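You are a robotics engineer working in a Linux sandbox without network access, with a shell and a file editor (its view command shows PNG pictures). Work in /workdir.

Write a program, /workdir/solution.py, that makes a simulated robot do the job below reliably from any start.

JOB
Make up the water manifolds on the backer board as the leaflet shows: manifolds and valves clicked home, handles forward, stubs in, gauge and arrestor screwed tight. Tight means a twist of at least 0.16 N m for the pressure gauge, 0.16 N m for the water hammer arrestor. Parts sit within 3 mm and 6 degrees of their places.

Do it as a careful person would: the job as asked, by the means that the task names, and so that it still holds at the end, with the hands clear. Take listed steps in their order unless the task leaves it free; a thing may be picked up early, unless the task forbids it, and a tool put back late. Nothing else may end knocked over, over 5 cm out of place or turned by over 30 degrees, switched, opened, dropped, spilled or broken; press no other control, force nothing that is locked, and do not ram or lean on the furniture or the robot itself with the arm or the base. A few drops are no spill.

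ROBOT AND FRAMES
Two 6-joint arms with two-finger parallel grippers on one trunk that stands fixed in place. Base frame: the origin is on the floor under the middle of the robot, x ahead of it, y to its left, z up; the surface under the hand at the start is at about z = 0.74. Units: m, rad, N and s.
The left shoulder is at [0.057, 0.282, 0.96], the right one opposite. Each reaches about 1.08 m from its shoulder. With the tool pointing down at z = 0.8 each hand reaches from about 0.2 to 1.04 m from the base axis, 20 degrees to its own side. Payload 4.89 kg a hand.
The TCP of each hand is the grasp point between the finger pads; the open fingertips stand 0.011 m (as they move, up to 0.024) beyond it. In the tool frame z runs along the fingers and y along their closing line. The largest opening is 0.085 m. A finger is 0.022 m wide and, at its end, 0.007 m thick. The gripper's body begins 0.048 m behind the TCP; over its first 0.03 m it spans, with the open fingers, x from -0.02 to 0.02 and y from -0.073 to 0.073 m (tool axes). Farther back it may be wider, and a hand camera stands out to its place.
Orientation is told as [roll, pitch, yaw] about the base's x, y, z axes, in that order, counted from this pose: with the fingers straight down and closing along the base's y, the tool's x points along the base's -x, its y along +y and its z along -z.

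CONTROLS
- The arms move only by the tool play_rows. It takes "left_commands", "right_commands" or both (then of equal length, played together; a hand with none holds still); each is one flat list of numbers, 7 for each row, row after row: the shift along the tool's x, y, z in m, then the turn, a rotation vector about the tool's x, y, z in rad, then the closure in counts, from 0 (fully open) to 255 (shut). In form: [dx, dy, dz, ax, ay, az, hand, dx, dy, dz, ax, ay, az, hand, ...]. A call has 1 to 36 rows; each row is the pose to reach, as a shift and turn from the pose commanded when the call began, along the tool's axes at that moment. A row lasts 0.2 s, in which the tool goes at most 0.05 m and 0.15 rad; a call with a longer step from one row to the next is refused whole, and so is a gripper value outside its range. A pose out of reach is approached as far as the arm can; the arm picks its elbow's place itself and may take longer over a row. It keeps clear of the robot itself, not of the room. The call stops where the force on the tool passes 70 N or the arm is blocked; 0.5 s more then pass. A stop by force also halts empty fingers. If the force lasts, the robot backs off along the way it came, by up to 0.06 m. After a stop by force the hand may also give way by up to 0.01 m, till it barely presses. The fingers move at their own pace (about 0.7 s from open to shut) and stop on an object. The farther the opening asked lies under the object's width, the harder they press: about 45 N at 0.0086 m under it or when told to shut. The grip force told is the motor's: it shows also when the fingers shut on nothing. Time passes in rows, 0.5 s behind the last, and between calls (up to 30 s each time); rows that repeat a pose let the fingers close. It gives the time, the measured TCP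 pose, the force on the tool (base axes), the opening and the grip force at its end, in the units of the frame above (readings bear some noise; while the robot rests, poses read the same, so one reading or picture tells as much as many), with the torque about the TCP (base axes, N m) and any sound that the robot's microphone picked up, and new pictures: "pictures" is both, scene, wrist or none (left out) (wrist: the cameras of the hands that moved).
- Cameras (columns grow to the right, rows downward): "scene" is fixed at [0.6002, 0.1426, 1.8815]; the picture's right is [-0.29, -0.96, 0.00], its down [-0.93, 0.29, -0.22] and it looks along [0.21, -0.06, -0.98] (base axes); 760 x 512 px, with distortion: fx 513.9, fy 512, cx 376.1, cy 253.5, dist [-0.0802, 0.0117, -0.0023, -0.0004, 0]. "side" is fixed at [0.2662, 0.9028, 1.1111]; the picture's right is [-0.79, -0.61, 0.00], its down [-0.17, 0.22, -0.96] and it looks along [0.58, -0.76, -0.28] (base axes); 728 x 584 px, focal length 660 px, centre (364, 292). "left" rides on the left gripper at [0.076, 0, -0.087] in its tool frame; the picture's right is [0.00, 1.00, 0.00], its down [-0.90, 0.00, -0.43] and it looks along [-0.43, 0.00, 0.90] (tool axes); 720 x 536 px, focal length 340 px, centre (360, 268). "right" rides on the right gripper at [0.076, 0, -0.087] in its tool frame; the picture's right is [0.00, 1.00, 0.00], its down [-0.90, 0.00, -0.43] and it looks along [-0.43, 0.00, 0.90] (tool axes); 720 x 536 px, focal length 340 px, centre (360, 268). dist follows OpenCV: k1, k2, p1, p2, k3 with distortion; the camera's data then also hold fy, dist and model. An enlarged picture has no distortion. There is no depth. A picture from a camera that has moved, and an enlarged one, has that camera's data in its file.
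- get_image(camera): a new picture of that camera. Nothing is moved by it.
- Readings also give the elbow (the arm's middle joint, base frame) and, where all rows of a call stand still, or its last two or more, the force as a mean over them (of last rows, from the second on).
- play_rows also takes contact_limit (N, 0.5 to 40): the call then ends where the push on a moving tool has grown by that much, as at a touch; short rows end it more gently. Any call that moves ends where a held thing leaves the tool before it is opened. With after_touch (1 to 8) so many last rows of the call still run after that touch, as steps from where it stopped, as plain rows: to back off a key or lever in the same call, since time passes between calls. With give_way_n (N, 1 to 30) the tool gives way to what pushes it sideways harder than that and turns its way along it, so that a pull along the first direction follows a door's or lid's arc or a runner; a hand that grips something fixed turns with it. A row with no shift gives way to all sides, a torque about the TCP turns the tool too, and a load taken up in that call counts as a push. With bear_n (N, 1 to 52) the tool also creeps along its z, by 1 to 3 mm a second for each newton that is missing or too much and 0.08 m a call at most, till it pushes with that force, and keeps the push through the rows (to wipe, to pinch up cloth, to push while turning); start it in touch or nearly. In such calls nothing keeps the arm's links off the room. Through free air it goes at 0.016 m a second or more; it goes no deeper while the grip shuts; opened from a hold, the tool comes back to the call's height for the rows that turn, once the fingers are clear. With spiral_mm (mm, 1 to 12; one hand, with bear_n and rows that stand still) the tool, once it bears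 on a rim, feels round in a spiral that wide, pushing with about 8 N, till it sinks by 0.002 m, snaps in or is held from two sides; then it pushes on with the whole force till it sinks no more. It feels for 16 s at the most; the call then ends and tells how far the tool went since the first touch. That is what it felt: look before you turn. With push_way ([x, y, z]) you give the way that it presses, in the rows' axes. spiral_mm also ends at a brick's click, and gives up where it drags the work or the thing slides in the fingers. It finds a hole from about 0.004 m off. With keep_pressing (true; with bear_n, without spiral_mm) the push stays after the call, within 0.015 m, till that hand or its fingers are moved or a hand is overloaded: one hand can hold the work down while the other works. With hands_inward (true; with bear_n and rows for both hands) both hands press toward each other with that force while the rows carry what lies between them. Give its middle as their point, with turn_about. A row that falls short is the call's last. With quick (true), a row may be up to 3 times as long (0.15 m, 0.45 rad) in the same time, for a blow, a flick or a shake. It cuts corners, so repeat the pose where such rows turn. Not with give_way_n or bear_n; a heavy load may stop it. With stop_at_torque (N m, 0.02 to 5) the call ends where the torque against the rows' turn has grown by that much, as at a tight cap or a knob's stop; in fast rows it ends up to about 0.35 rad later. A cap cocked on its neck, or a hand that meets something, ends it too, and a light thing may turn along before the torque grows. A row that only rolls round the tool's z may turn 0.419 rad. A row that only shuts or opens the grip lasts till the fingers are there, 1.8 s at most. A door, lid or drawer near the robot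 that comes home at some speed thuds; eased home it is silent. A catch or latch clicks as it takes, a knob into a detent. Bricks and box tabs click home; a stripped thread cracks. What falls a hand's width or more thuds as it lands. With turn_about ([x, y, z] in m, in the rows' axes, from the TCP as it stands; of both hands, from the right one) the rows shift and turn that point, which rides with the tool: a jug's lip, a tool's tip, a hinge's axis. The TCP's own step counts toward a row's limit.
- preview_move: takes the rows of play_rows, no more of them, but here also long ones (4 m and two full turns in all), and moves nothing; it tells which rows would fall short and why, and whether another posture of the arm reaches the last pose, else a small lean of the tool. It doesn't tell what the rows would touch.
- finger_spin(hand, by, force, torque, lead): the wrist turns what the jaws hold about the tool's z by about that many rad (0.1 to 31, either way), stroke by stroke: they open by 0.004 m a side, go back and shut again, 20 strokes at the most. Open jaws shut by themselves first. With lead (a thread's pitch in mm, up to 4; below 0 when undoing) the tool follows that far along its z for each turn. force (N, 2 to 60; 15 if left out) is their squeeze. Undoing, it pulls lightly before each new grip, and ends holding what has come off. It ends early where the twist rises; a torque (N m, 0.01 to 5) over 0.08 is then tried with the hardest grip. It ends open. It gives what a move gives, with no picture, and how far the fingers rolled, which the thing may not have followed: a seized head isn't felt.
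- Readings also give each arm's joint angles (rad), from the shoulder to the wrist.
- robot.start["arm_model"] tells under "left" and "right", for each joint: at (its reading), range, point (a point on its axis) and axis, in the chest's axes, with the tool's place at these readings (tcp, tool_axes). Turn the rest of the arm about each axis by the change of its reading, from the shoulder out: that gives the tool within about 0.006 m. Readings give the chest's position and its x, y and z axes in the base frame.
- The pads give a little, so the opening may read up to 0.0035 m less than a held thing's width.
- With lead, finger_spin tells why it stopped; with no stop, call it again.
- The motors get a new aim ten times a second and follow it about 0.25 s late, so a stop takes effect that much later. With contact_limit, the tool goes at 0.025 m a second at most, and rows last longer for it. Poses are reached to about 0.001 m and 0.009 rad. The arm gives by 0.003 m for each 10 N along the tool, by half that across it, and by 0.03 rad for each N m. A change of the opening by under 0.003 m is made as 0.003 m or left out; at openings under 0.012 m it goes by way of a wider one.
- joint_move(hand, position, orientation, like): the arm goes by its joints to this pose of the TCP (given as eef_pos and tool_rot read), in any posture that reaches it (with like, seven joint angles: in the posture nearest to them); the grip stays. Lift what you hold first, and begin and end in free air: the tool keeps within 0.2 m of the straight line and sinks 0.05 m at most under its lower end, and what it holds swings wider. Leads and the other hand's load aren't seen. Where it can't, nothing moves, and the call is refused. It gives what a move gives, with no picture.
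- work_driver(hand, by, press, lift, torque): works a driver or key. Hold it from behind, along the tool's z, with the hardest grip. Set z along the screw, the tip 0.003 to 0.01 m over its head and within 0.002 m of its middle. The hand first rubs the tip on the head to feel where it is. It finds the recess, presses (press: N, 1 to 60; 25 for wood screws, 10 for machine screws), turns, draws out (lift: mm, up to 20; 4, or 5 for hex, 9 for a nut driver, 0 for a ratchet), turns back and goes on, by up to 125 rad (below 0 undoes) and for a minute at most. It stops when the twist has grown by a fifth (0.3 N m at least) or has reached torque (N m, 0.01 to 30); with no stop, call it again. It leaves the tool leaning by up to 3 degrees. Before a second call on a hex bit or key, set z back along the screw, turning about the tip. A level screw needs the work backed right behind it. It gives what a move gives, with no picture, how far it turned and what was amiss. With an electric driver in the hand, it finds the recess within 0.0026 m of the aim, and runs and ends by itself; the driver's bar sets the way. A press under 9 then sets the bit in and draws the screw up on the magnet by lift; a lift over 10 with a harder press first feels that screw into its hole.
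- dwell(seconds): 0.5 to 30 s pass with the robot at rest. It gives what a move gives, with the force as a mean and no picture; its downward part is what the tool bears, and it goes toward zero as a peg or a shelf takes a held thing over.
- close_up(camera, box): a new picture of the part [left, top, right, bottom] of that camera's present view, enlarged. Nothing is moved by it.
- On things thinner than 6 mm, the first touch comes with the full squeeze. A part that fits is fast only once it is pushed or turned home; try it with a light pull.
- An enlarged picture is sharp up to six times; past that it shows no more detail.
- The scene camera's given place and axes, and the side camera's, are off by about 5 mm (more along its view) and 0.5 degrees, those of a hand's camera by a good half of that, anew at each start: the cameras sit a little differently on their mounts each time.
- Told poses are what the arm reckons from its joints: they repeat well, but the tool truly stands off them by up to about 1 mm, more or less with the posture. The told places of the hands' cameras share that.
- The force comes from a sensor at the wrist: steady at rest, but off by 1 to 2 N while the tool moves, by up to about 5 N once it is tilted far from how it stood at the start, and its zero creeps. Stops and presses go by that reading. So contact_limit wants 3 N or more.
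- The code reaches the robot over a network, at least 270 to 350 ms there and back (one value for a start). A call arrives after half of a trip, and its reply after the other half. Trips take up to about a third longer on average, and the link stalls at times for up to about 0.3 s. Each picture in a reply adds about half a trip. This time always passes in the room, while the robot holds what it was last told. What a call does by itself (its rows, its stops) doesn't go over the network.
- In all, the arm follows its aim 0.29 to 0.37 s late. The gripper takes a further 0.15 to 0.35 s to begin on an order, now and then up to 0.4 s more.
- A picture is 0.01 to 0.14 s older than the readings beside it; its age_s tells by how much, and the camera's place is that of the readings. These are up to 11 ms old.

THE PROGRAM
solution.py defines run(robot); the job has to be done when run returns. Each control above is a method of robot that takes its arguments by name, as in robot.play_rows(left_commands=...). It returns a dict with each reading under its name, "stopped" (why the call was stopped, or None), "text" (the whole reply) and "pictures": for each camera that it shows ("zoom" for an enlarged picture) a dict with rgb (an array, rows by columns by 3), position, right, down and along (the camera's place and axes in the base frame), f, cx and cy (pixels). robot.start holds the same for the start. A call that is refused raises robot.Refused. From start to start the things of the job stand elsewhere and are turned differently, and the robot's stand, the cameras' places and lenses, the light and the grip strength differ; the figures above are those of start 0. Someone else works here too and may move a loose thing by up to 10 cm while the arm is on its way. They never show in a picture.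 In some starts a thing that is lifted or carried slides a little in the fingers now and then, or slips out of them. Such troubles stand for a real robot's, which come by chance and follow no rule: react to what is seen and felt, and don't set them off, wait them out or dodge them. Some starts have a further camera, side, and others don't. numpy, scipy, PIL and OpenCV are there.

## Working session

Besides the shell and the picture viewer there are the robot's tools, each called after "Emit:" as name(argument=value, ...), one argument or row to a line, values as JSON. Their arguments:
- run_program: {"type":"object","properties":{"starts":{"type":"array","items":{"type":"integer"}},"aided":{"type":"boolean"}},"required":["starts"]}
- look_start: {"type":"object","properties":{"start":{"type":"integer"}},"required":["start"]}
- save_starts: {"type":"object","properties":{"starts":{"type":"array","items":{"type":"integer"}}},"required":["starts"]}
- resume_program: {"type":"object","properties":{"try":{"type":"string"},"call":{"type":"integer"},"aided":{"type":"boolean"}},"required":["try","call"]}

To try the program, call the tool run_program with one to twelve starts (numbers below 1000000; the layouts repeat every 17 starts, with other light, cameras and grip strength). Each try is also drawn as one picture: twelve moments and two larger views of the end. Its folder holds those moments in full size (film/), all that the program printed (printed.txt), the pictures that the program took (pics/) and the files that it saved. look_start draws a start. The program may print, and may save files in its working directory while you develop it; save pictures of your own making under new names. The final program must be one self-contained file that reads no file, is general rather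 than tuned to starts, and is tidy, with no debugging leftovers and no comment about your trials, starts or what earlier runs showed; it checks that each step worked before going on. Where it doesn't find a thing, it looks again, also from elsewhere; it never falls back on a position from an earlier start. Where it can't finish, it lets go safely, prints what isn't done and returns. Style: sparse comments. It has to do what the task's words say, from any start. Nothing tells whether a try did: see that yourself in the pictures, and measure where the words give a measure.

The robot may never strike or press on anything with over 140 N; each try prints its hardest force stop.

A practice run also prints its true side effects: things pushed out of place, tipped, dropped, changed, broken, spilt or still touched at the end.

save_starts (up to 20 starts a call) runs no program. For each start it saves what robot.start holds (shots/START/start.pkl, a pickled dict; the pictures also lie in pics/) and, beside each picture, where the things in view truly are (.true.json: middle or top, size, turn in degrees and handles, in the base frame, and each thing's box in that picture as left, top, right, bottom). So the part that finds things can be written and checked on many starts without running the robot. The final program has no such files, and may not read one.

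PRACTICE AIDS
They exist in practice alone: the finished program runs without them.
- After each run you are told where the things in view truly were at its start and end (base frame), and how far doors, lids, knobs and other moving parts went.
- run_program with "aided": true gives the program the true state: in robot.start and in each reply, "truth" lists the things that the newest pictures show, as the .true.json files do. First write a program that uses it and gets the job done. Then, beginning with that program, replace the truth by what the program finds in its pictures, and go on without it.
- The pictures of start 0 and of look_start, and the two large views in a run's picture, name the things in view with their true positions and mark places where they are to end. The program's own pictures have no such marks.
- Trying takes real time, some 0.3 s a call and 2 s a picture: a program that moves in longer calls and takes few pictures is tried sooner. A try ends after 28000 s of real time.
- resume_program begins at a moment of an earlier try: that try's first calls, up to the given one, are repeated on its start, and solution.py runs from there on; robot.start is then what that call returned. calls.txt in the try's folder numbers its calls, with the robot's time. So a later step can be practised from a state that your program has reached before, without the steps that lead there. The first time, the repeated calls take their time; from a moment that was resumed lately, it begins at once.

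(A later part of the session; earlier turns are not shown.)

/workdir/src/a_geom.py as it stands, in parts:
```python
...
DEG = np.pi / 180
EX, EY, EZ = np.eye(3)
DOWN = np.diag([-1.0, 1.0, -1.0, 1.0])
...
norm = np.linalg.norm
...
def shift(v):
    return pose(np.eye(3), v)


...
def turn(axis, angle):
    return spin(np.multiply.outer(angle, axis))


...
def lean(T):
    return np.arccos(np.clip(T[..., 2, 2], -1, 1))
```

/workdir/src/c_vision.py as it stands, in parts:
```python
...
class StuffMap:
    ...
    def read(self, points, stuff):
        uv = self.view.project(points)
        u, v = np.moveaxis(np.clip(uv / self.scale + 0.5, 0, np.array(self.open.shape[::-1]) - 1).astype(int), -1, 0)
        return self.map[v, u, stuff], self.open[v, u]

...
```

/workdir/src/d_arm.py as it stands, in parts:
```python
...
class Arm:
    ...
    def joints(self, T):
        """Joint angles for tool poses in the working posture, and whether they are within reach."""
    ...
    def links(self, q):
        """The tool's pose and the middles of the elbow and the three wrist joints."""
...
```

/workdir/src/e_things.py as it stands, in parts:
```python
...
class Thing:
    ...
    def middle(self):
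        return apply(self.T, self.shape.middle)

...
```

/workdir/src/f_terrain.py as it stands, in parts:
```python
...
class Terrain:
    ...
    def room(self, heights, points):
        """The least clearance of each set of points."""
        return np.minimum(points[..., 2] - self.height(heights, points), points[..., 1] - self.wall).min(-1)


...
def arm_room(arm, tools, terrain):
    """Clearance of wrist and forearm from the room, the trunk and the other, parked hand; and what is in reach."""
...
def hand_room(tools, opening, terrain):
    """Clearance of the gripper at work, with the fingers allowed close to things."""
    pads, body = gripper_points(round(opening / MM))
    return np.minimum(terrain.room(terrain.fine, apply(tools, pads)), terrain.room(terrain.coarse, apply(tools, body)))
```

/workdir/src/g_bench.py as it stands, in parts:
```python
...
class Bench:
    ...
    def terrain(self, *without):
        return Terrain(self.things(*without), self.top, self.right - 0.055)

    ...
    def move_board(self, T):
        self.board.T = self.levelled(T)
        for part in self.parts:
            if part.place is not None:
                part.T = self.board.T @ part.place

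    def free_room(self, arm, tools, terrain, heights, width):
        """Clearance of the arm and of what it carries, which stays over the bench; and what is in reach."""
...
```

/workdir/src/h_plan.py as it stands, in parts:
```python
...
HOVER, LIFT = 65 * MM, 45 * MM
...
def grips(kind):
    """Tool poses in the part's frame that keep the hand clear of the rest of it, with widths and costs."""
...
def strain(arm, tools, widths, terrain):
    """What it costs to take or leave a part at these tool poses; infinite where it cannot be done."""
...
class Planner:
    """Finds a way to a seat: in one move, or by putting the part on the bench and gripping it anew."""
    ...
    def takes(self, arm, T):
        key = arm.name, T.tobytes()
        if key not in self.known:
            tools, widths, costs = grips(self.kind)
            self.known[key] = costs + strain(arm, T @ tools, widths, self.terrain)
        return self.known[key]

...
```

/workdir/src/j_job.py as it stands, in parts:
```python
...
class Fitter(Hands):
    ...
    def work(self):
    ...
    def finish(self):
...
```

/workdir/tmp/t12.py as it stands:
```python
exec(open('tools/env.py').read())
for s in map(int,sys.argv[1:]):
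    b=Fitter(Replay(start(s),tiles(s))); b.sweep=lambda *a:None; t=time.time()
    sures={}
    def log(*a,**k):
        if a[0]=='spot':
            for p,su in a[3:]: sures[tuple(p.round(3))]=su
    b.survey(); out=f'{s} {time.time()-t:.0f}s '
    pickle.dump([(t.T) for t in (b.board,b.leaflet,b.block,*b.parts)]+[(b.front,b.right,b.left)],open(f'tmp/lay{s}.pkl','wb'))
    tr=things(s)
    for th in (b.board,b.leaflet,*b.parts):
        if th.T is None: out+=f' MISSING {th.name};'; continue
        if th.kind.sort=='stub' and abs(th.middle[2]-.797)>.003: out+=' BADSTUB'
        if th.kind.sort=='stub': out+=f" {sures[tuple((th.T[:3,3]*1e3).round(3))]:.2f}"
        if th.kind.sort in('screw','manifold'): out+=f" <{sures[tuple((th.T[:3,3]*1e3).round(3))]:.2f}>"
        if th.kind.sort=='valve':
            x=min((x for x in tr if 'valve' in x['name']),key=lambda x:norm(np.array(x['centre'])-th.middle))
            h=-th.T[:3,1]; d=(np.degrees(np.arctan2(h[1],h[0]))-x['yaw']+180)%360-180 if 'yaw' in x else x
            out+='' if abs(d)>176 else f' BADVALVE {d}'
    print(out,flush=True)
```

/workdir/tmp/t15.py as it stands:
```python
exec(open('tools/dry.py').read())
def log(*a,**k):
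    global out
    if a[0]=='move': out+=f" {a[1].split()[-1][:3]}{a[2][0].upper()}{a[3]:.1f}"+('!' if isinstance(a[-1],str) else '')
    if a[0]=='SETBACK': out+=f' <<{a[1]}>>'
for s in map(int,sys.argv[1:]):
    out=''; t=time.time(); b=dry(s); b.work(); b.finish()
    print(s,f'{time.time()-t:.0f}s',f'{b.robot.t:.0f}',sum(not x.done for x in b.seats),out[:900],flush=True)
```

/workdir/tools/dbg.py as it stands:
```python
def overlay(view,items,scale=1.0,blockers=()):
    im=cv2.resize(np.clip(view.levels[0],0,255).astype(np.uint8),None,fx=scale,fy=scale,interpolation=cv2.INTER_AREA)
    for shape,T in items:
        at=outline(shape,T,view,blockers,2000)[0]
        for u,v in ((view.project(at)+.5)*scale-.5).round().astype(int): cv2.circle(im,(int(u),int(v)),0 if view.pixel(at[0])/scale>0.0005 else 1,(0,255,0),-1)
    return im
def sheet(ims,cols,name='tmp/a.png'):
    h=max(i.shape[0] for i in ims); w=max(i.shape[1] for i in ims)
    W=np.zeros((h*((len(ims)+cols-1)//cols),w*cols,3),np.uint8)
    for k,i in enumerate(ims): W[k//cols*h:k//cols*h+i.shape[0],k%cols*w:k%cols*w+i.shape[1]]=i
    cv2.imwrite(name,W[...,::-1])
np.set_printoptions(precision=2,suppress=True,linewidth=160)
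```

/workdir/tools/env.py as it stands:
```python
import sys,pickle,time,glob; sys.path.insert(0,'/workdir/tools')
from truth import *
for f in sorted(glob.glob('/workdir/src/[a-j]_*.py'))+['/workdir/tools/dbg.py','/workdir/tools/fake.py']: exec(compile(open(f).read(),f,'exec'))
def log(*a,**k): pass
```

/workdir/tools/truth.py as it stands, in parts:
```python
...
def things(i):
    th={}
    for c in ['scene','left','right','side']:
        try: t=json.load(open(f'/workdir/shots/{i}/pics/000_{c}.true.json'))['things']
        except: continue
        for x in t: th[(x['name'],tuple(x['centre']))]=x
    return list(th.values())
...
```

```bash
cd /workdir; export OMP_NUM_THREADS=1; sed -i 's/b.sweep=lambda \*a:None;/b.get_bearings=lambda:None; b.look_about=lambda h:[];/' tmp/t12.py; ls runs/; ls runs/016_start1 runs/004_start0; (python tmp/t12.py 0 1 2 3 4 5 6 7 8 > tmp/a.txt 2>&1 &  python tmp/t12.py 9 10 11 12 13 14 15 16 > tmp/b.txt 2>&1; wait); cat tmp/a.txt tmp/b.txt
```

```text
002_start0
003_start2
004_start0
004_start12
004_start13
004_start8
005_start2
006_start13
006_start3
006_start5
006_start8
007_start5
008_start5
009_start5
010_start5
011_start5
012_start5
013_start5
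014_start5
015_start3
015_start5
016_start1
016_start10
016_start11
016_start14
016_start15
016_start16
016_start2
016_start4
016_start6
016_start7
016_start9
runs/004_start0:
calls.txt
film.png
log.pkl
printed.txt
solution.py

runs/016_start1:
calls.txt
film
film.png
log.pkl
pics
printed.txt
solution.py
0 14s  <0.88> <0.84> <0.89> <0.95> 0.92 0.90 0.89 0.88 0.85 0.83
1 17s  <0.89> <0.90> <0.87> <0.89> 0.87 0.86 0.83 0.71 0.89 0.83
2 20s  MISSING cold manifold; <0.77> <0.71> <0.81> 0.85 0.85 0.81 0.81 0.86 0.82
3 18s  <0.85> <0.91> <0.83> <0.93> 0.90 0.90 0.89 0.87 0.88 0.84
4 16s  <0.89> <0.81> <0.87> <0.82> 0.72 0.72 0.71 MISSING cold stub; 0.78 0.78
5 16s  <0.70> <0.88> <0.92> <0.76> 0.86 0.85 0.84 0.83 0.89 0.83
6 12s  <0.76> <0.92> <0.87> <0.87> 0.86 0.84 0.84 0.77 0.87 0.83
7 19s  <0.78> <0.84> <0.88> <0.94> 0.87 0.86 0.85 0.83 0.83 0.81
8 17s  <0.78> <0.84> <0.79> <0.81> 0.88 0.87 0.84 0.84 0.87 0.83
9 16s  <0.65> <0.85> <0.83> <0.85> 0.86 0.85 0.84 0.83 0.83 0.81
10 15s  <0.85> <0.87> <0.91> <0.91> 0.88 0.87 0.86 0.83 0.86 0.84
11 15s  <0.87> <0.84> <0.87> <0.75> 0.86 0.85 0.84 0.82 0.85 0.84
12 28s  MISSING cold manifold; <0.90> <0.83> <0.88> 0.82 0.81 0.79 MISSING cold stub; 0.90 0.84
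13 18s  <0.89> <0.93> <0.89> <0.78> 0.92 0.90 0.90 0.87 0.88 0.85
14 13s  <0.87> <0.90> <0.89> <0.94> 0.90 0.89 0.89 0.89 0.87 0.85
15 17s  <0.90> <0.90> <0.87> <0.89> 0.90 0.88 0.86 0.86 0.85 0.84
16 14s  <0.86> <0.89> <0.86> <0.85> 0.86 0.85 0.83 0.82 0.81 0.81
```

```bash
cd /workdir; export OMP_NUM_THREADS=1; cat tools/truth.py; python - <<'E'
exec(open('tools/env.py').read())
for t in things(4): print(t)
E
```

```text
import json,pickle,numpy as np
def things(i):
    th={}
    for c in ['scene','left','right','side']:
        try: t=json.load(open(f'/workdir/shots/{i}/pics/000_{c}.true.json'))['things']
        except: continue
        for x in t: th[(x['name'],tuple(x['centre']))]=x
    return list(th.values())
def start(i): return pickle.load(open(f'/workdir/shots/{i}/start.pkl','rb'))
{'name': 'backer board', 'centre': [0.745, -0.05, 0.76], 'size': [0.38, 0.19, 0.04], 'yaw': -90.0, 'tilt': 0, 'foot_top_z': [0.74, 0.78], 'box': [250, 280, 466, 396]}
{'name': 'pipe stub', 'centre': [0.654, -0.334, 0.797], 'size': [0.016, 0.016, 0.09], 'yaw': 172.0, 'tilt': 0, 'foot_top_z': [0.752, 0.842], 'box': [474, 236, 485, 273]}
{'name': 'pipe stub', 'centre': [0.7, -0.396, 0.797], 'size': [0.016, 0.016, 0.09], 'yaw': 172.0, 'tilt': 0, 'foot_top_z': [0.752, 0.842], 'box': [460, 227, 469, 262]}
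{'name': 'pipe stub', 'centre': [0.639, -0.443, 0.797], 'size': [0.016, 0.016, 0.09], 'yaw': 172.0, 'tilt': 0, 'foot_top_z': [0.752, 0.842], 'box': [498, 224, 508, 259]}
{'name': 'pipe stub', 'centre': [0.708, -0.341, 0.797], 'size': [0.016, 0.016, 0.09], 'yaw': 172.0, 'tilt': 0, 'foot_top_z': [0.752, 0.842], 'box': [447, 232, 457, 269]}
{'name': 'pipe stub', 'centre': [0.647, -0.388, 0.797], 'size': [0.016, 0.016, 0.09], 'yaw': 172.0, 'tilt': 0, 'foot_top_z': [0.752, 0.842], 'box': [486, 230, 497, 266]}
{'name': 'pipe stub', 'centre': [0.692, -0.45, 0.797], 'size': [0.016, 0.016, 0.09], 'yaw': 172.0, 'tilt': 0, 'foot_top_z': [0.752, 0.842], 'box': [472, 221, 481, 255]}
{'name': 'cold manifold', 'centre': [0.914, -0.078, 0.768], 'size': [0.332, 0.026, 0.056], 'yaw': 97.0, 'tilt': 0, 'foot_top_z': [0.74, 0.796], 'box': [230, 266, 321, 354]}
{'name': 'cold shutoff valve', 'centre': [0.979, 0.253, 0.755], 'size': [0.034, 0.042, 0.064], 'yaw': 177.0, 'tilt': 90, 'foot_top_z': [0.734, 0.775], 'box': [87, 362, 140, 400]}
{'name': 'cold shutoff valve', 'centre': [0.602, 0.297, 0.755], 'size': [0.034, 0.042, 0.064], 'yaw': -58.0, 'tilt': 90, 'foot_top_z': [0.734, 0.775], 'box': [331, 437, 395, 477]}
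{'name': 'cold shutoff valve', 'centre': [0.708, 0.339, 0.755], 'size': [0.034, 0.042, 0.064], 'yaw': -63.0, 'tilt': 90, 'foot_top_z': [0.734, 0.775], 'box': [223, 436, 286, 475]}
{'name': 'cold shutoff valve', 'centre': [0.757, 0.431, 0.755], 'size': [0.034, 0.042, 0.064], 'yaw': 135.0, 'tilt': 90, 'foot_top_z': [0.734, 0.775], 'box': [124, 461, 197, 514]}
{'name': 'pressure gauge', 'centre': [0.712, 0.186, 0.761], 'size': [0.043, 0.042, 0.042], 'yaw': -60.0, 'tilt': 0, 'foot_top_z': [0.74, 0.782], 'box': [300, 366, 336, 408]}
{'name': 'hot manifold', 'centre': [0.884, -0.357, 0.753], 'size': [0.222, 0.026, 0.056], 'yaw': 155.0, 'tilt': 90, 'foot_top_z': [0.74, 0.766], 'box': [333, 251, 417, 286]}
{'name': 'hot shutoff valve', 'centre': [0.618, 0.204, 0.755], 'size': [0.034, 0.042, 0.064], 'yaw': 140.0, 'tilt': 90, 'foot_top_z': [0.734, 0.775], 'box': [356, 393, 416, 435]}
{'name': 'hot shutoff valve', 'centre': [0.904, 0.149, 0.755], 'size': [0.034, 0.042, 0.064], 'yaw': 169.0, 'tilt': 90, 'foot_top_z': [0.732, 0.779], 'box': [185, 341, 233, 378]}
```

```bash
cd /workdir; export OMP_NUM_THREADS=1; (timeout 550 python tmp/t15.py 0 1 > tmp/a.txt 2>&1 &  timeout 550 python tmp/t15.py 3 5 > tmp/b.txt 2>&1; wait); cat tmp/a.txt tmp/b.txt
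```

```text
0 73s 700 1  manR3.8 manR0.7! manL5.9! <<no water hammer arrestor is found that the hands can take>> <<no water hammer arrestor is found that the hands can take>> <<no water hammer arrestor is found that the hands can take>> gauL0.0! valL3.9 valL0.1! valL4.1 valL0.1! valL4.3 valL0.2! valL0.9 valL4.0 valL0.1! valL7.8! valL2.0 valL3.9 valL1.0! stuR0.0! stuR0.0! stuR0.0! stuR2.2 stuL0.0! stuL3.4! stuR0.7!
While clearing the hands: there is no free way for the right hand.
While clearing the hands: there is no free way for the right hand.
While clearing the hands: there is no free way for the right hand.
1 51s 208 14  manL1.8! manR0.8 manR7.5 manR0.2! arrL3.8 arrR5.3 arrR0.0! <<there is no free way for the right hand>> <<there is no free way for the right hand>> <<there is no free way for the right hand>> <<there is no free way for the right hand>> <<there is no free way for the right hand>> <<there is no free way for the right hand>> <<there is no free way for the right hand>> <<there is no free way for the right hand>> <<there is no free way for the right hand>> <<there is no free way for the right hand>> <<there is no free way for the right hand>> <<there is no free way for the right hand>> <<there is no free way for the right hand>> <<there is no free way for the right hand>> <<there is no free way for the right hand>> <<there is no free way for the right hand>> <<there is no free way for the right hand>> <<there is no free way for the right hand>> <<there is no free way for the right hand>> <<th
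3 29s 762 0  manR2.5! manR2.0 manR5.0 manR0.7! arrL3.8 arrL5.3 arrL0.0! gauL0.0 gauL0.9 gauR0.0! valL6.7! valL3.9 valL0.1! valL4.0 valL0.1! valL4.1 valL0.7! valL4.0 valL0.1! valL1.0 valL3.9 valL0.1! stuR0.7! stuL3.4! stuR0.0! stuR0.0! stuR0.0! stuR0.0!
5 19s 677 0  manL0.4! manR1.1 manR5.4 manR0.2! arrL3.6 arrL0.0! gauL0.4! valL6.5! valR7.6! valL7.0! <<there is no free way for the left hand>> valL0.0! valR4.4 valL0.1! valL3.9 valL0.1! valL4.2 valL0.1! stuL0.0! stuL0.0! stuR0.0! stuR0.1! stuR0.0! stuR0.1!
```

```bash
cd /workdir; export OMP_NUM_THREADS=1; cat >> tools/dry.py <<'E'
def dry(s,noise=1,seed=0):
    b=lay(s,Dry,False); b.rng=np.random.default_rng(seed); b.noise=noise
    for t in things(s):
        if t['name']=='cold manifold' and b.parts[0].T is None: b.parts[0].T=shift([*t['centre'][:2],.74])@turn(EZ,t['yaw']*DEG)@b.parts[0].kind.rests[0]
        if t['name']=='pipe stub' and all(p.T is None or norm(p.middle-t['centre'])>.02 for p in b.parts):
            next(p for p in b.parts if p.T is None and p.kind.sort=='stub').T=shift(t['centre'])
    return b
E
cat > tmp/t16.py <<'E'
exec(open('tools/dry.py').read())
np.set_printoptions(precision=3,suppress=True,linewidth=200)
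def log(*a,**k):
    if a[0] in('move','SETBACK'): print(*a)
_route=Bench.route
def route(s,arm,goal,width):
    try: return _route(s,arm,goal,width)
    except Setback:
        print('FAIL',arm.name,'held',arm.held and arm.held.name,width); 
        ter=s.terrain()
        for T in (arm.tool,goal):
            q,ok=arm.joints(T); print(T[:3,3],lean(T@DOWN)/DEG,q,ok,[s.free_room(arm,T[None],ter,h,width)[0] for h in (ter.fine,ter.coarse,ter.ample)],arm_room(arm,T[None],ter))
        pickle.dump((arm.tool,goal),open('tmp/fail.pkl','wb'))
        for up in (0.01,0.02,0.03,0.045,0.06,0.1):
            T=shift(up*EZ)@arm.tool;q,ok=arm.joints(T); print('up',up,q,ok,[s.free_room(arm,T[None],ter,h,width)[0] for h in (ter.fine,ter.coarse,ter.ample)])
        sys.exit()
Bench.route=route
b=dry(int(sys.argv[1])); b.work(); b.finish()
E
(timeout 550 python tmp/t16.py 1 > tmp/a.txt 2>&1 &  timeout 550 python tmp/t16.py 5 > tmp/b.txt 2>&1; wait); cat tmp/a.txt tmp/b.txt
```

```text
move cold manifold left 1.7634234164734492 14.430305439917651 [933.464  46.794 767.732] final
move hot manifold right 0.8433742942613471 1.1670621796148537 [ 920.104 -282.149  752.887] [ 746.924 -243.251  753.1  ]
move hot manifold right 7.549524423189668 33.22594220328755 [ 810.  -312.   753.1] [ 752.924 -367.5    740.   ]
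move hot manifold right 0.1740591485503324 0.0 [ 830. -412.  768.] final
move water hammer arrestor left 3.78780268267136 30.226177949497018 [958.892 271.745 754.042] [ 773.497 -230.925  754.15 ]
move water hammer arrestor right 5.27471387215175 30.001652445943538 [ 810.   -252.    754.15] [ 810. -272.  740.]
move water hammer arrestor right 0.005528044484304054 0.0 [ 810.   -272.    782.15] final
FAIL right held None 0.042
[ 0.791 -0.202  0.831] 60.3600794591171 [ 0.388  1.009  1.14   1.934  2.611 -1.319] True [array([-0.]), array([-0.]), array([-0.])] (array([-0.]), array([ True]))
[ 0.81  -0.272  0.869] 0.0 [0.019 0.762 1.22  1.982 1.571 0.023] True [array([0.091]), array([0.017]), array([0.005])] (array([0.113]), array([ True]))
up 0.01 [ 0.388  0.995  1.139  1.919  2.611 -1.319] True [array([-0.]), array([-0.]), array([-0.])]
up 0.02 [ 0.388  0.981  1.137  1.903  2.611 -1.319] True [array([-0.]), array([-0.]), array([-0.])]
up 0.03 [ 0.388  0.968  1.135  1.888  2.611 -1.319] True [array([-0.]), array([-0.]), array([-0.])]
up 0.045 [ 0.388  0.949  1.13   1.863  2.611 -1.319] True [array([-0.]), array([-0.]), array([-0.])]
up 0.06 [ 0.388  0.93   1.124  1.838  2.611 -1.319] True [array([-0.]), array([-0.]), array([-0.])]
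up 0.1 [ 0.388  0.885  1.099  1.768  2.611 -1.319] True [array([-0.]), array([-0.]), array([-0.])]
move cold manifold left 0.4214041684186688 1.6501928853257664 [826.943  82.665 767.927] final
move hot manifold right 1.104861489265968 0.6708606905175267 [ 992.327 -337.634  752.941] [ 710.269 -306.134  753.1  ]
move hot manifold right 5.35429540276316 29.99999999999999 [ 793.  -263.   753.1] [ 724. -303.  740.]
move hot manifold right 0.16413271443225871 0.0 [ 813. -303.  768.] final
move water hammer arrestor left 3.5937312501470613 30.498257898093144 [891.2   331.045 754.035] [813. 457. 740.]
move water hammer arrestor left 0.008219748888009948 0.0 [813.   457.   782.15] final
move pressure gauge left 0.39719976138115876 0.1818850604714089 [909.101  92.041 761.088] final
move cold valve left 6.479032388334311 60.32432079542769 [677.365 493.139 754.555] final
move cold valve right 7.607402692262322 60.0982341089026 [538.463 270.888 754.546] final
move cold valve left 6.97007994118155 60.25134739939045 [641.442 370.786 754.541] final
FAIL left held cold valve 0.0265
[0.61  0.347 0.809] 60.251347399390454 [ 0.23   0.811  2.146  3.619  2.461 -2.489] True [array([0.029]), array([0.029]), array([0.028])] (array([0.029]), array([ True]))
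[0.738 0.042 0.917] 29.99999999999998 [0.488 0.863 0.958 1.697 2.081 1.821] True [array([0.023]), array([0.018]), array([0.007])] (array([0.076]), array([ True]))
up 0.01 [ 0.23   0.783  2.153  3.597  2.461 -2.489] True [array([0.029]), array([0.029]), array([0.029])]
up 0.02 [ 0.23   0.755  2.158  3.575  2.461 -2.489] True [array([0.029]), array([0.029]), array([0.029])]
up 0.03 [ 0.23   0.728  2.163  3.553  2.461 -2.489] True [array([0.029]), array([0.029]), array([0.029])]
up 0.045 [ 0.23   0.687  2.169  3.518  2.461 -2.489] True [array([0.029]), array([0.029]), array([0.029])]
up 0.06 [ 0.23   0.646  2.173  3.481  2.461 -2.489] True [array([0.029]), array([0.029]), array([0.029])]
up 0.1 [ 0.23   0.539  2.177  3.378  2.461 -2.489] True [array([0.029]), array([0.029]), array([0.029])]
```

```bash
cd /workdir; export OMP_NUM_THREADS=1; grep -E "move|SETBACK" runs/015_start5/printed.txt | cut -c1-150 | head -50; cat > tmp/t17.py <<'E'
exec(open('tools/dry.py').read())
np.set_printoptions(precision=3,suppress=True,linewidth=200)
for s in range(17):
    b=dry(s)
    for seat,part in zip(b.seats[:2],b.parts[:2]): seat.part=part; part.place=seat.place
    b.move_board(b.board.T)
    out=f'{s} board {b.board.T[:2,3]} {np.degrees(np.arctan2(b.board.T[1,0],b.board.T[0,0])):.0f} front {b.front:.2f} '
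    for k in (2,3):
        p=b.parts[k]; P=Planner(b,p,b.board.T@b.seats[k].place)
        out+=f' | {p.middle[:2]} take '+' '.join(f'{P.takes(a,p.T).min():.1f}' for a in b.arms)
        tools,w,c=grips(p.kind); ends=(P.seats[:,None]@tools).reshape(-1,4,4); ok=lean(ends@DOWN)<.02
        out+=f' seat {P.seats[0,:2,3]} '+' '.join(f'{strain(a,ends[ok],np.tile(w,24)[ok],P.terrain).min():.1f}' for a in b.arms)
    print(out)
E
python tmp/t17.py
```

```text
66 move cold manifold left 0.2564 1.481 [831.33  78.38 767.91] final 
119 move hot manifold right 1.104 0.6724 [ 997.21 -341.76  752.94] [ 710.27 -306.13  753.1 ] 
154 move hot manifold right 5.25 30.37 [ 792.01 -262.98  752.77] [ 724. -323.  740.] 
186 move hot manifold right 0.1258 0.7217 [ 813.43 -324.03  768.1 ] final 
232 move water hammer arrestor left 3.196 30.06 [895.37 326.84 754.03] [813. 457. 740.] 
252 SETBACK there is no free way for the left hand 
275 move water hammer arrestor left 0.01888 0.5271 [812.49 456.05 782.01] final 
408 move pressure gauge right 1.603 29.84 [913.5   87.83 761.09] [ 793. -263.  740.] 
433 SETBACK the pressure gauge sits badly in the hand 
451 move pressure gauge right 0.00803 0.2917 [ 793.56 -262.64  761.18] final 
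474 SETBACK the right hand did not get there (stopped in row 5 (right hand): the held thing left the tool; the commanded pose is now the measured one)
480 SETBACK no pressure gauge is found that the hands can take 
480 SETBACK no pressure gauge is found that the hands can take 
480 SETBACK no pressure gauge is found that the hands can take 
480 SETBACK no pressure gauge is found that the hands can take 
480 SETBACK no pressure gauge is found that the hands can take 
480 SETBACK no pressure gauge is found that the hands can take 
480 SETBACK no pressure gauge is found that the hands can take 
480 SETBACK no pressure gauge is found that the hands can take 
480 SETBACK no pressure gauge is found that the hands can take 
480 SETBACK no pressure gauge is found that the hands can take 
480 SETBACK no pressure gauge is found that the hands can take 
480 SETBACK no pressure gauge is found that the hands can take 
480 move cold valve left 3.675 30.85 [542.66 266.26 754.54] [809.25 463.5  772.05] 
591 move cold valve left 0.09481 0.5987 [813.8  457.97 773.33] final 
644 move cold valve left 3.757 30.64 [681.32 488.7  754.54] [689.25 503.5  772.05] 
676 move cold valve left 0.07786 0.1668 [693.41 497.22 773.45] final 
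731 move cold valve left 3.844 30.6 [645.53 366.27 754.54] [649.25 343.5  772.05] 
761 move cold valve left 0.09496 0.624 [653.78 338.44 773.22] final 
815 move cold valve right 3.966 30.68 [545.98 134.41 754.49] [659.5  333.25 772.05] 
857 move cold valve left 0.05463 0.3277 [652.72 336.77 771.52] final 
905 move hot valve left 3.626 30.54 [781.85 325.6  754.53] [774.94 329.76 772.05] 
920 SETBACK the hot valve slipped out 
924 move hot valve left 3.624 30.45 [778.06 317.3  754.52] [774.94 329.76 772.05] 
963 move hot valve left 0.08144 0.2548 [772.92 335.87 773.65] final 
1009 move hot valve left 3.733 30.29 [916.49 221.34 754.55] [814.94 344.24 772.05] 
1026 SETBACK the hot valve slipped out 
1031 move hot valve left 3.545 31.21 [897.71 286.99 761.33] [820.24 335.06 772.05] 
1073 move hot valve left 0.03494 0.3567 [813.65 335.94 773.72] final 
1119 move cold stub right 0.01602 0.5367 [ 610.93 -293.91  797.05] final 
1162 move hot stub left 0.0182 0.6938 [ 558.18 -280.41  797.01] final 
1207 move hot stub right 0.01995 0.8357 [ 595.99 -347.24  797.1 ] final 
0 board [0.828 0.03 ] 88 front 0.59  | [0.916 0.29 ] take 0.4 inf seat [0.878 0.044] inf inf | [0.895 0.555] take 0.0 inf seat [0.781 0.157] 0.0 inf
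1 board [0.728 0.05 ] -84 front 0.54  | [0.959 0.272] take 0.7 inf seat [0.68 0.03] 0.0 0.0 | [1.001 0.39 ] take 0.3 inf seat [ 0.791 -0.069] 0.1 0.0
2 board [0.671 0.019] -91 front 0.46  | [0.62  0.264] take 0.4 0.6 seat [0.621 0.005] 0.0 0.0 | [0.781 0.283] take 0.0 0.9 seat [ 0.719 -0.106] 0.0 0.0
3 board [ 0.764 -0.016] -95 front 0.59  | [1.01  0.296] take 3.8 inf seat [ 0.713 -0.027] 0.0 0.0 | [0.757 0.388] take 0.0 2.6 seat [ 0.803 -0.145] inf 0.0
4 board [ 0.74  -0.052] -90 front 0.53  | [0.88  0.301] take 0.4 inf seat [ 0.69  -0.068] 0.0 0.0 | [0.707 0.184] take 0.0 0.0 seat [ 0.79  -0.177] inf 0.0
5 board [0.691 0.048] -90 front 0.48  | [0.891 0.331] take 0.4 inf seat [0.64  0.033] 0.0 0.0 | [0.909 0.092] take 0.3 0.8 seat [ 0.74  -0.078] 0.0 0.0
6 board [ 0.719 -0.053] -88 front 0.48  | [0.919 0.336] take 0.4 inf seat [ 0.67 -0.07] 0.0 0.0 | [0.749 0.204] take 0.0 0.3 seat [ 0.775 -0.175] inf 0.0
7 board [ 0.652 -0.043] -89 front 0.44  | [0.511 0.157] take 0.3 0.2 seat [ 0.602 -0.058] 0.0 0.0 | [0.803 0.281] take 0.0 1.1 seat [ 0.704 -0.167] 0.0 0.0
8 board [0.621 0.085] -92 front 0.44  | [0.832 0.558] take 0.7 inf seat [0.57  0.072] 0.0 0.0 | [0.88  0.352] take 0.0 inf seat [ 0.665 -0.042] 0.0 0.0
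9 board [0.637 0.055] 91 front 0.44  | [0.766 0.501] take 0.4 inf seat [0.686 0.07 ] 0.0 0.0 | [0.686 0.338] take 0.0 0.8 seat [0.585 0.179] 0.0 0.0
10 board [ 0.705 -0.024] 94 front 0.43  | [0.654 0.316] take 0.2 0.6 seat [ 0.753 -0.006] 0.0 0.0 | [0.625 0.223] take 0.0 0.0 seat [0.646 0.097] 0.0 0.0
11 board [ 0.713 -0.072] 80 front 0.54  | [0.717 0.212] take 0.4 0.7 seat [ 0.764 -0.065] 0.0 0.0 | [0.682 0.361] take 0.0 0.8 seat [0.685 0.06 ] 0.0 0.0
12 board [0.764 0.039] -88 front 0.56  | [0.716 0.436] take 0.4 inf seat [0.714 0.022] 0.0 0.0 | [0.864 0.355] take 0.0 inf seat [ 0.818 -0.084] inf 0.0
13 board [ 0.778 -0.02 ] 85 front 0.55  | [0.717 0.321] take 0.4 4.1 seat [ 0.829 -0.01 ] 0.1 0.0 | [0.635 0.356] take 0.0 0.6 seat [0.74  0.109] 0.0 0.0
14 board [ 0.764 -0.028] 97 front 0.55  | [0.972 0.418] take 0.6 inf seat [ 0.812 -0.007] 0.0 0.0 | [0.951 0.162] take 0.3 2.5 seat [0.7   0.091] 0.0 0.0
15 board [0.659 0.031] -85 front 0.49  | [0.778 0.298] take 0.4 2.0 seat [0.61  0.012] 0.0 0.0 | [0.95 0.46] take 0.1 inf seat [ 0.719 -0.09 ] 0.0 0.0
16 board [0.614 0.001] 71 front 0.44  | [0.55  0.449] take 0.5 inf seat [ 0.666 -0.001] 0.0 0.0 | [0.699 0.262] take 0.0 0.3 seat [0.608 0.136] 0.0 0.0
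```

```bash
cd /workdir; export OMP_NUM_THREADS=1; cat > tmp/t18.py <<'E'
exec(open('tools/dry.py').read())
np.set_printoptions(precision=3,suppress=True,linewidth=200)
b=dry(0)
print('leaflet',b.leaflet.T[:3,3],np.degrees(np.arctan2(b.leaflet.T[1,0],b.leaflet.T[0,0])))
for seat,part in zip(b.seats[:2],b.parts[:2]): seat.part=part; part.place=seat.place
b.move_board(b.board.T)
p=b.parts[2]; P=Planner(b,p,b.board.T@b.seats[2].place)
tools,w,c=grips(p.kind); ends=(P.seats[:,None]@tools).reshape(-1,4,4); ok=lean(ends@DOWN)<.02
E=ends[ok]; print(len(E), E[0,:3,3])
for a in b.arms:
  for back in (0,HOVER):
    T=E@shift(-back*EZ); room,re=arm_room(a,T,P.terrain); q=a.joints(T)[0]; print(a.name,back,room.max(),re.mean(),q[0],hand_room(T,.042,P.terrain).max())
    print([ (x[0]) for x in a.links(q)[1]])
E
python tmp/t18.py
```

```text
leaflet [1.086 0.063 0.74 ] -86.33999999999999
2304 [0.878 0.044 0.865]
left 0 0.11628427430823997 0.9166666666666666 [0.282 1.215 0.358 1.573 1.571 1.824] 0.07107228811799116
[array([0.443, 0.309, 1.108]), array([0.819, 0.2  , 1.107]), array([0.782, 0.072, 1.107]), array([0.878, 0.044, 1.107])]
left 0.065 0.11735506860764867 0.0 [0.282 1.309 0.    1.309 1.571 1.824] 0.1360722881179912
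[array([0.454, 0.306, 1.07 ]), array([0.818, 0.201, 1.171]), array([0.781, 0.072, 1.171]), array([0.877, 0.044, 1.171])]
right 0 0.1286534121098522 0.0 [ 0.373  1.396  0.     1.396  1.571 -1.17 ] 0.07107228811799116
[array([ 0.45 , -0.268,  1.034]), array([ 0.809, -0.127,  1.102]), array([ 0.76 , -0.002,  1.102]), array([0.854, 0.034, 1.102])]
right 0.065 0.13416919089079354 0.0 [ 0.373  1.321  0.     1.321  1.571 -1.17 ] 0.1360722881179912
[array([ 0.444, -0.27 ,  1.065]), array([ 0.797, -0.132,  1.162]), array([ 0.748, -0.007,  1.162]), array([0.842, 0.029, 1.162])]
```

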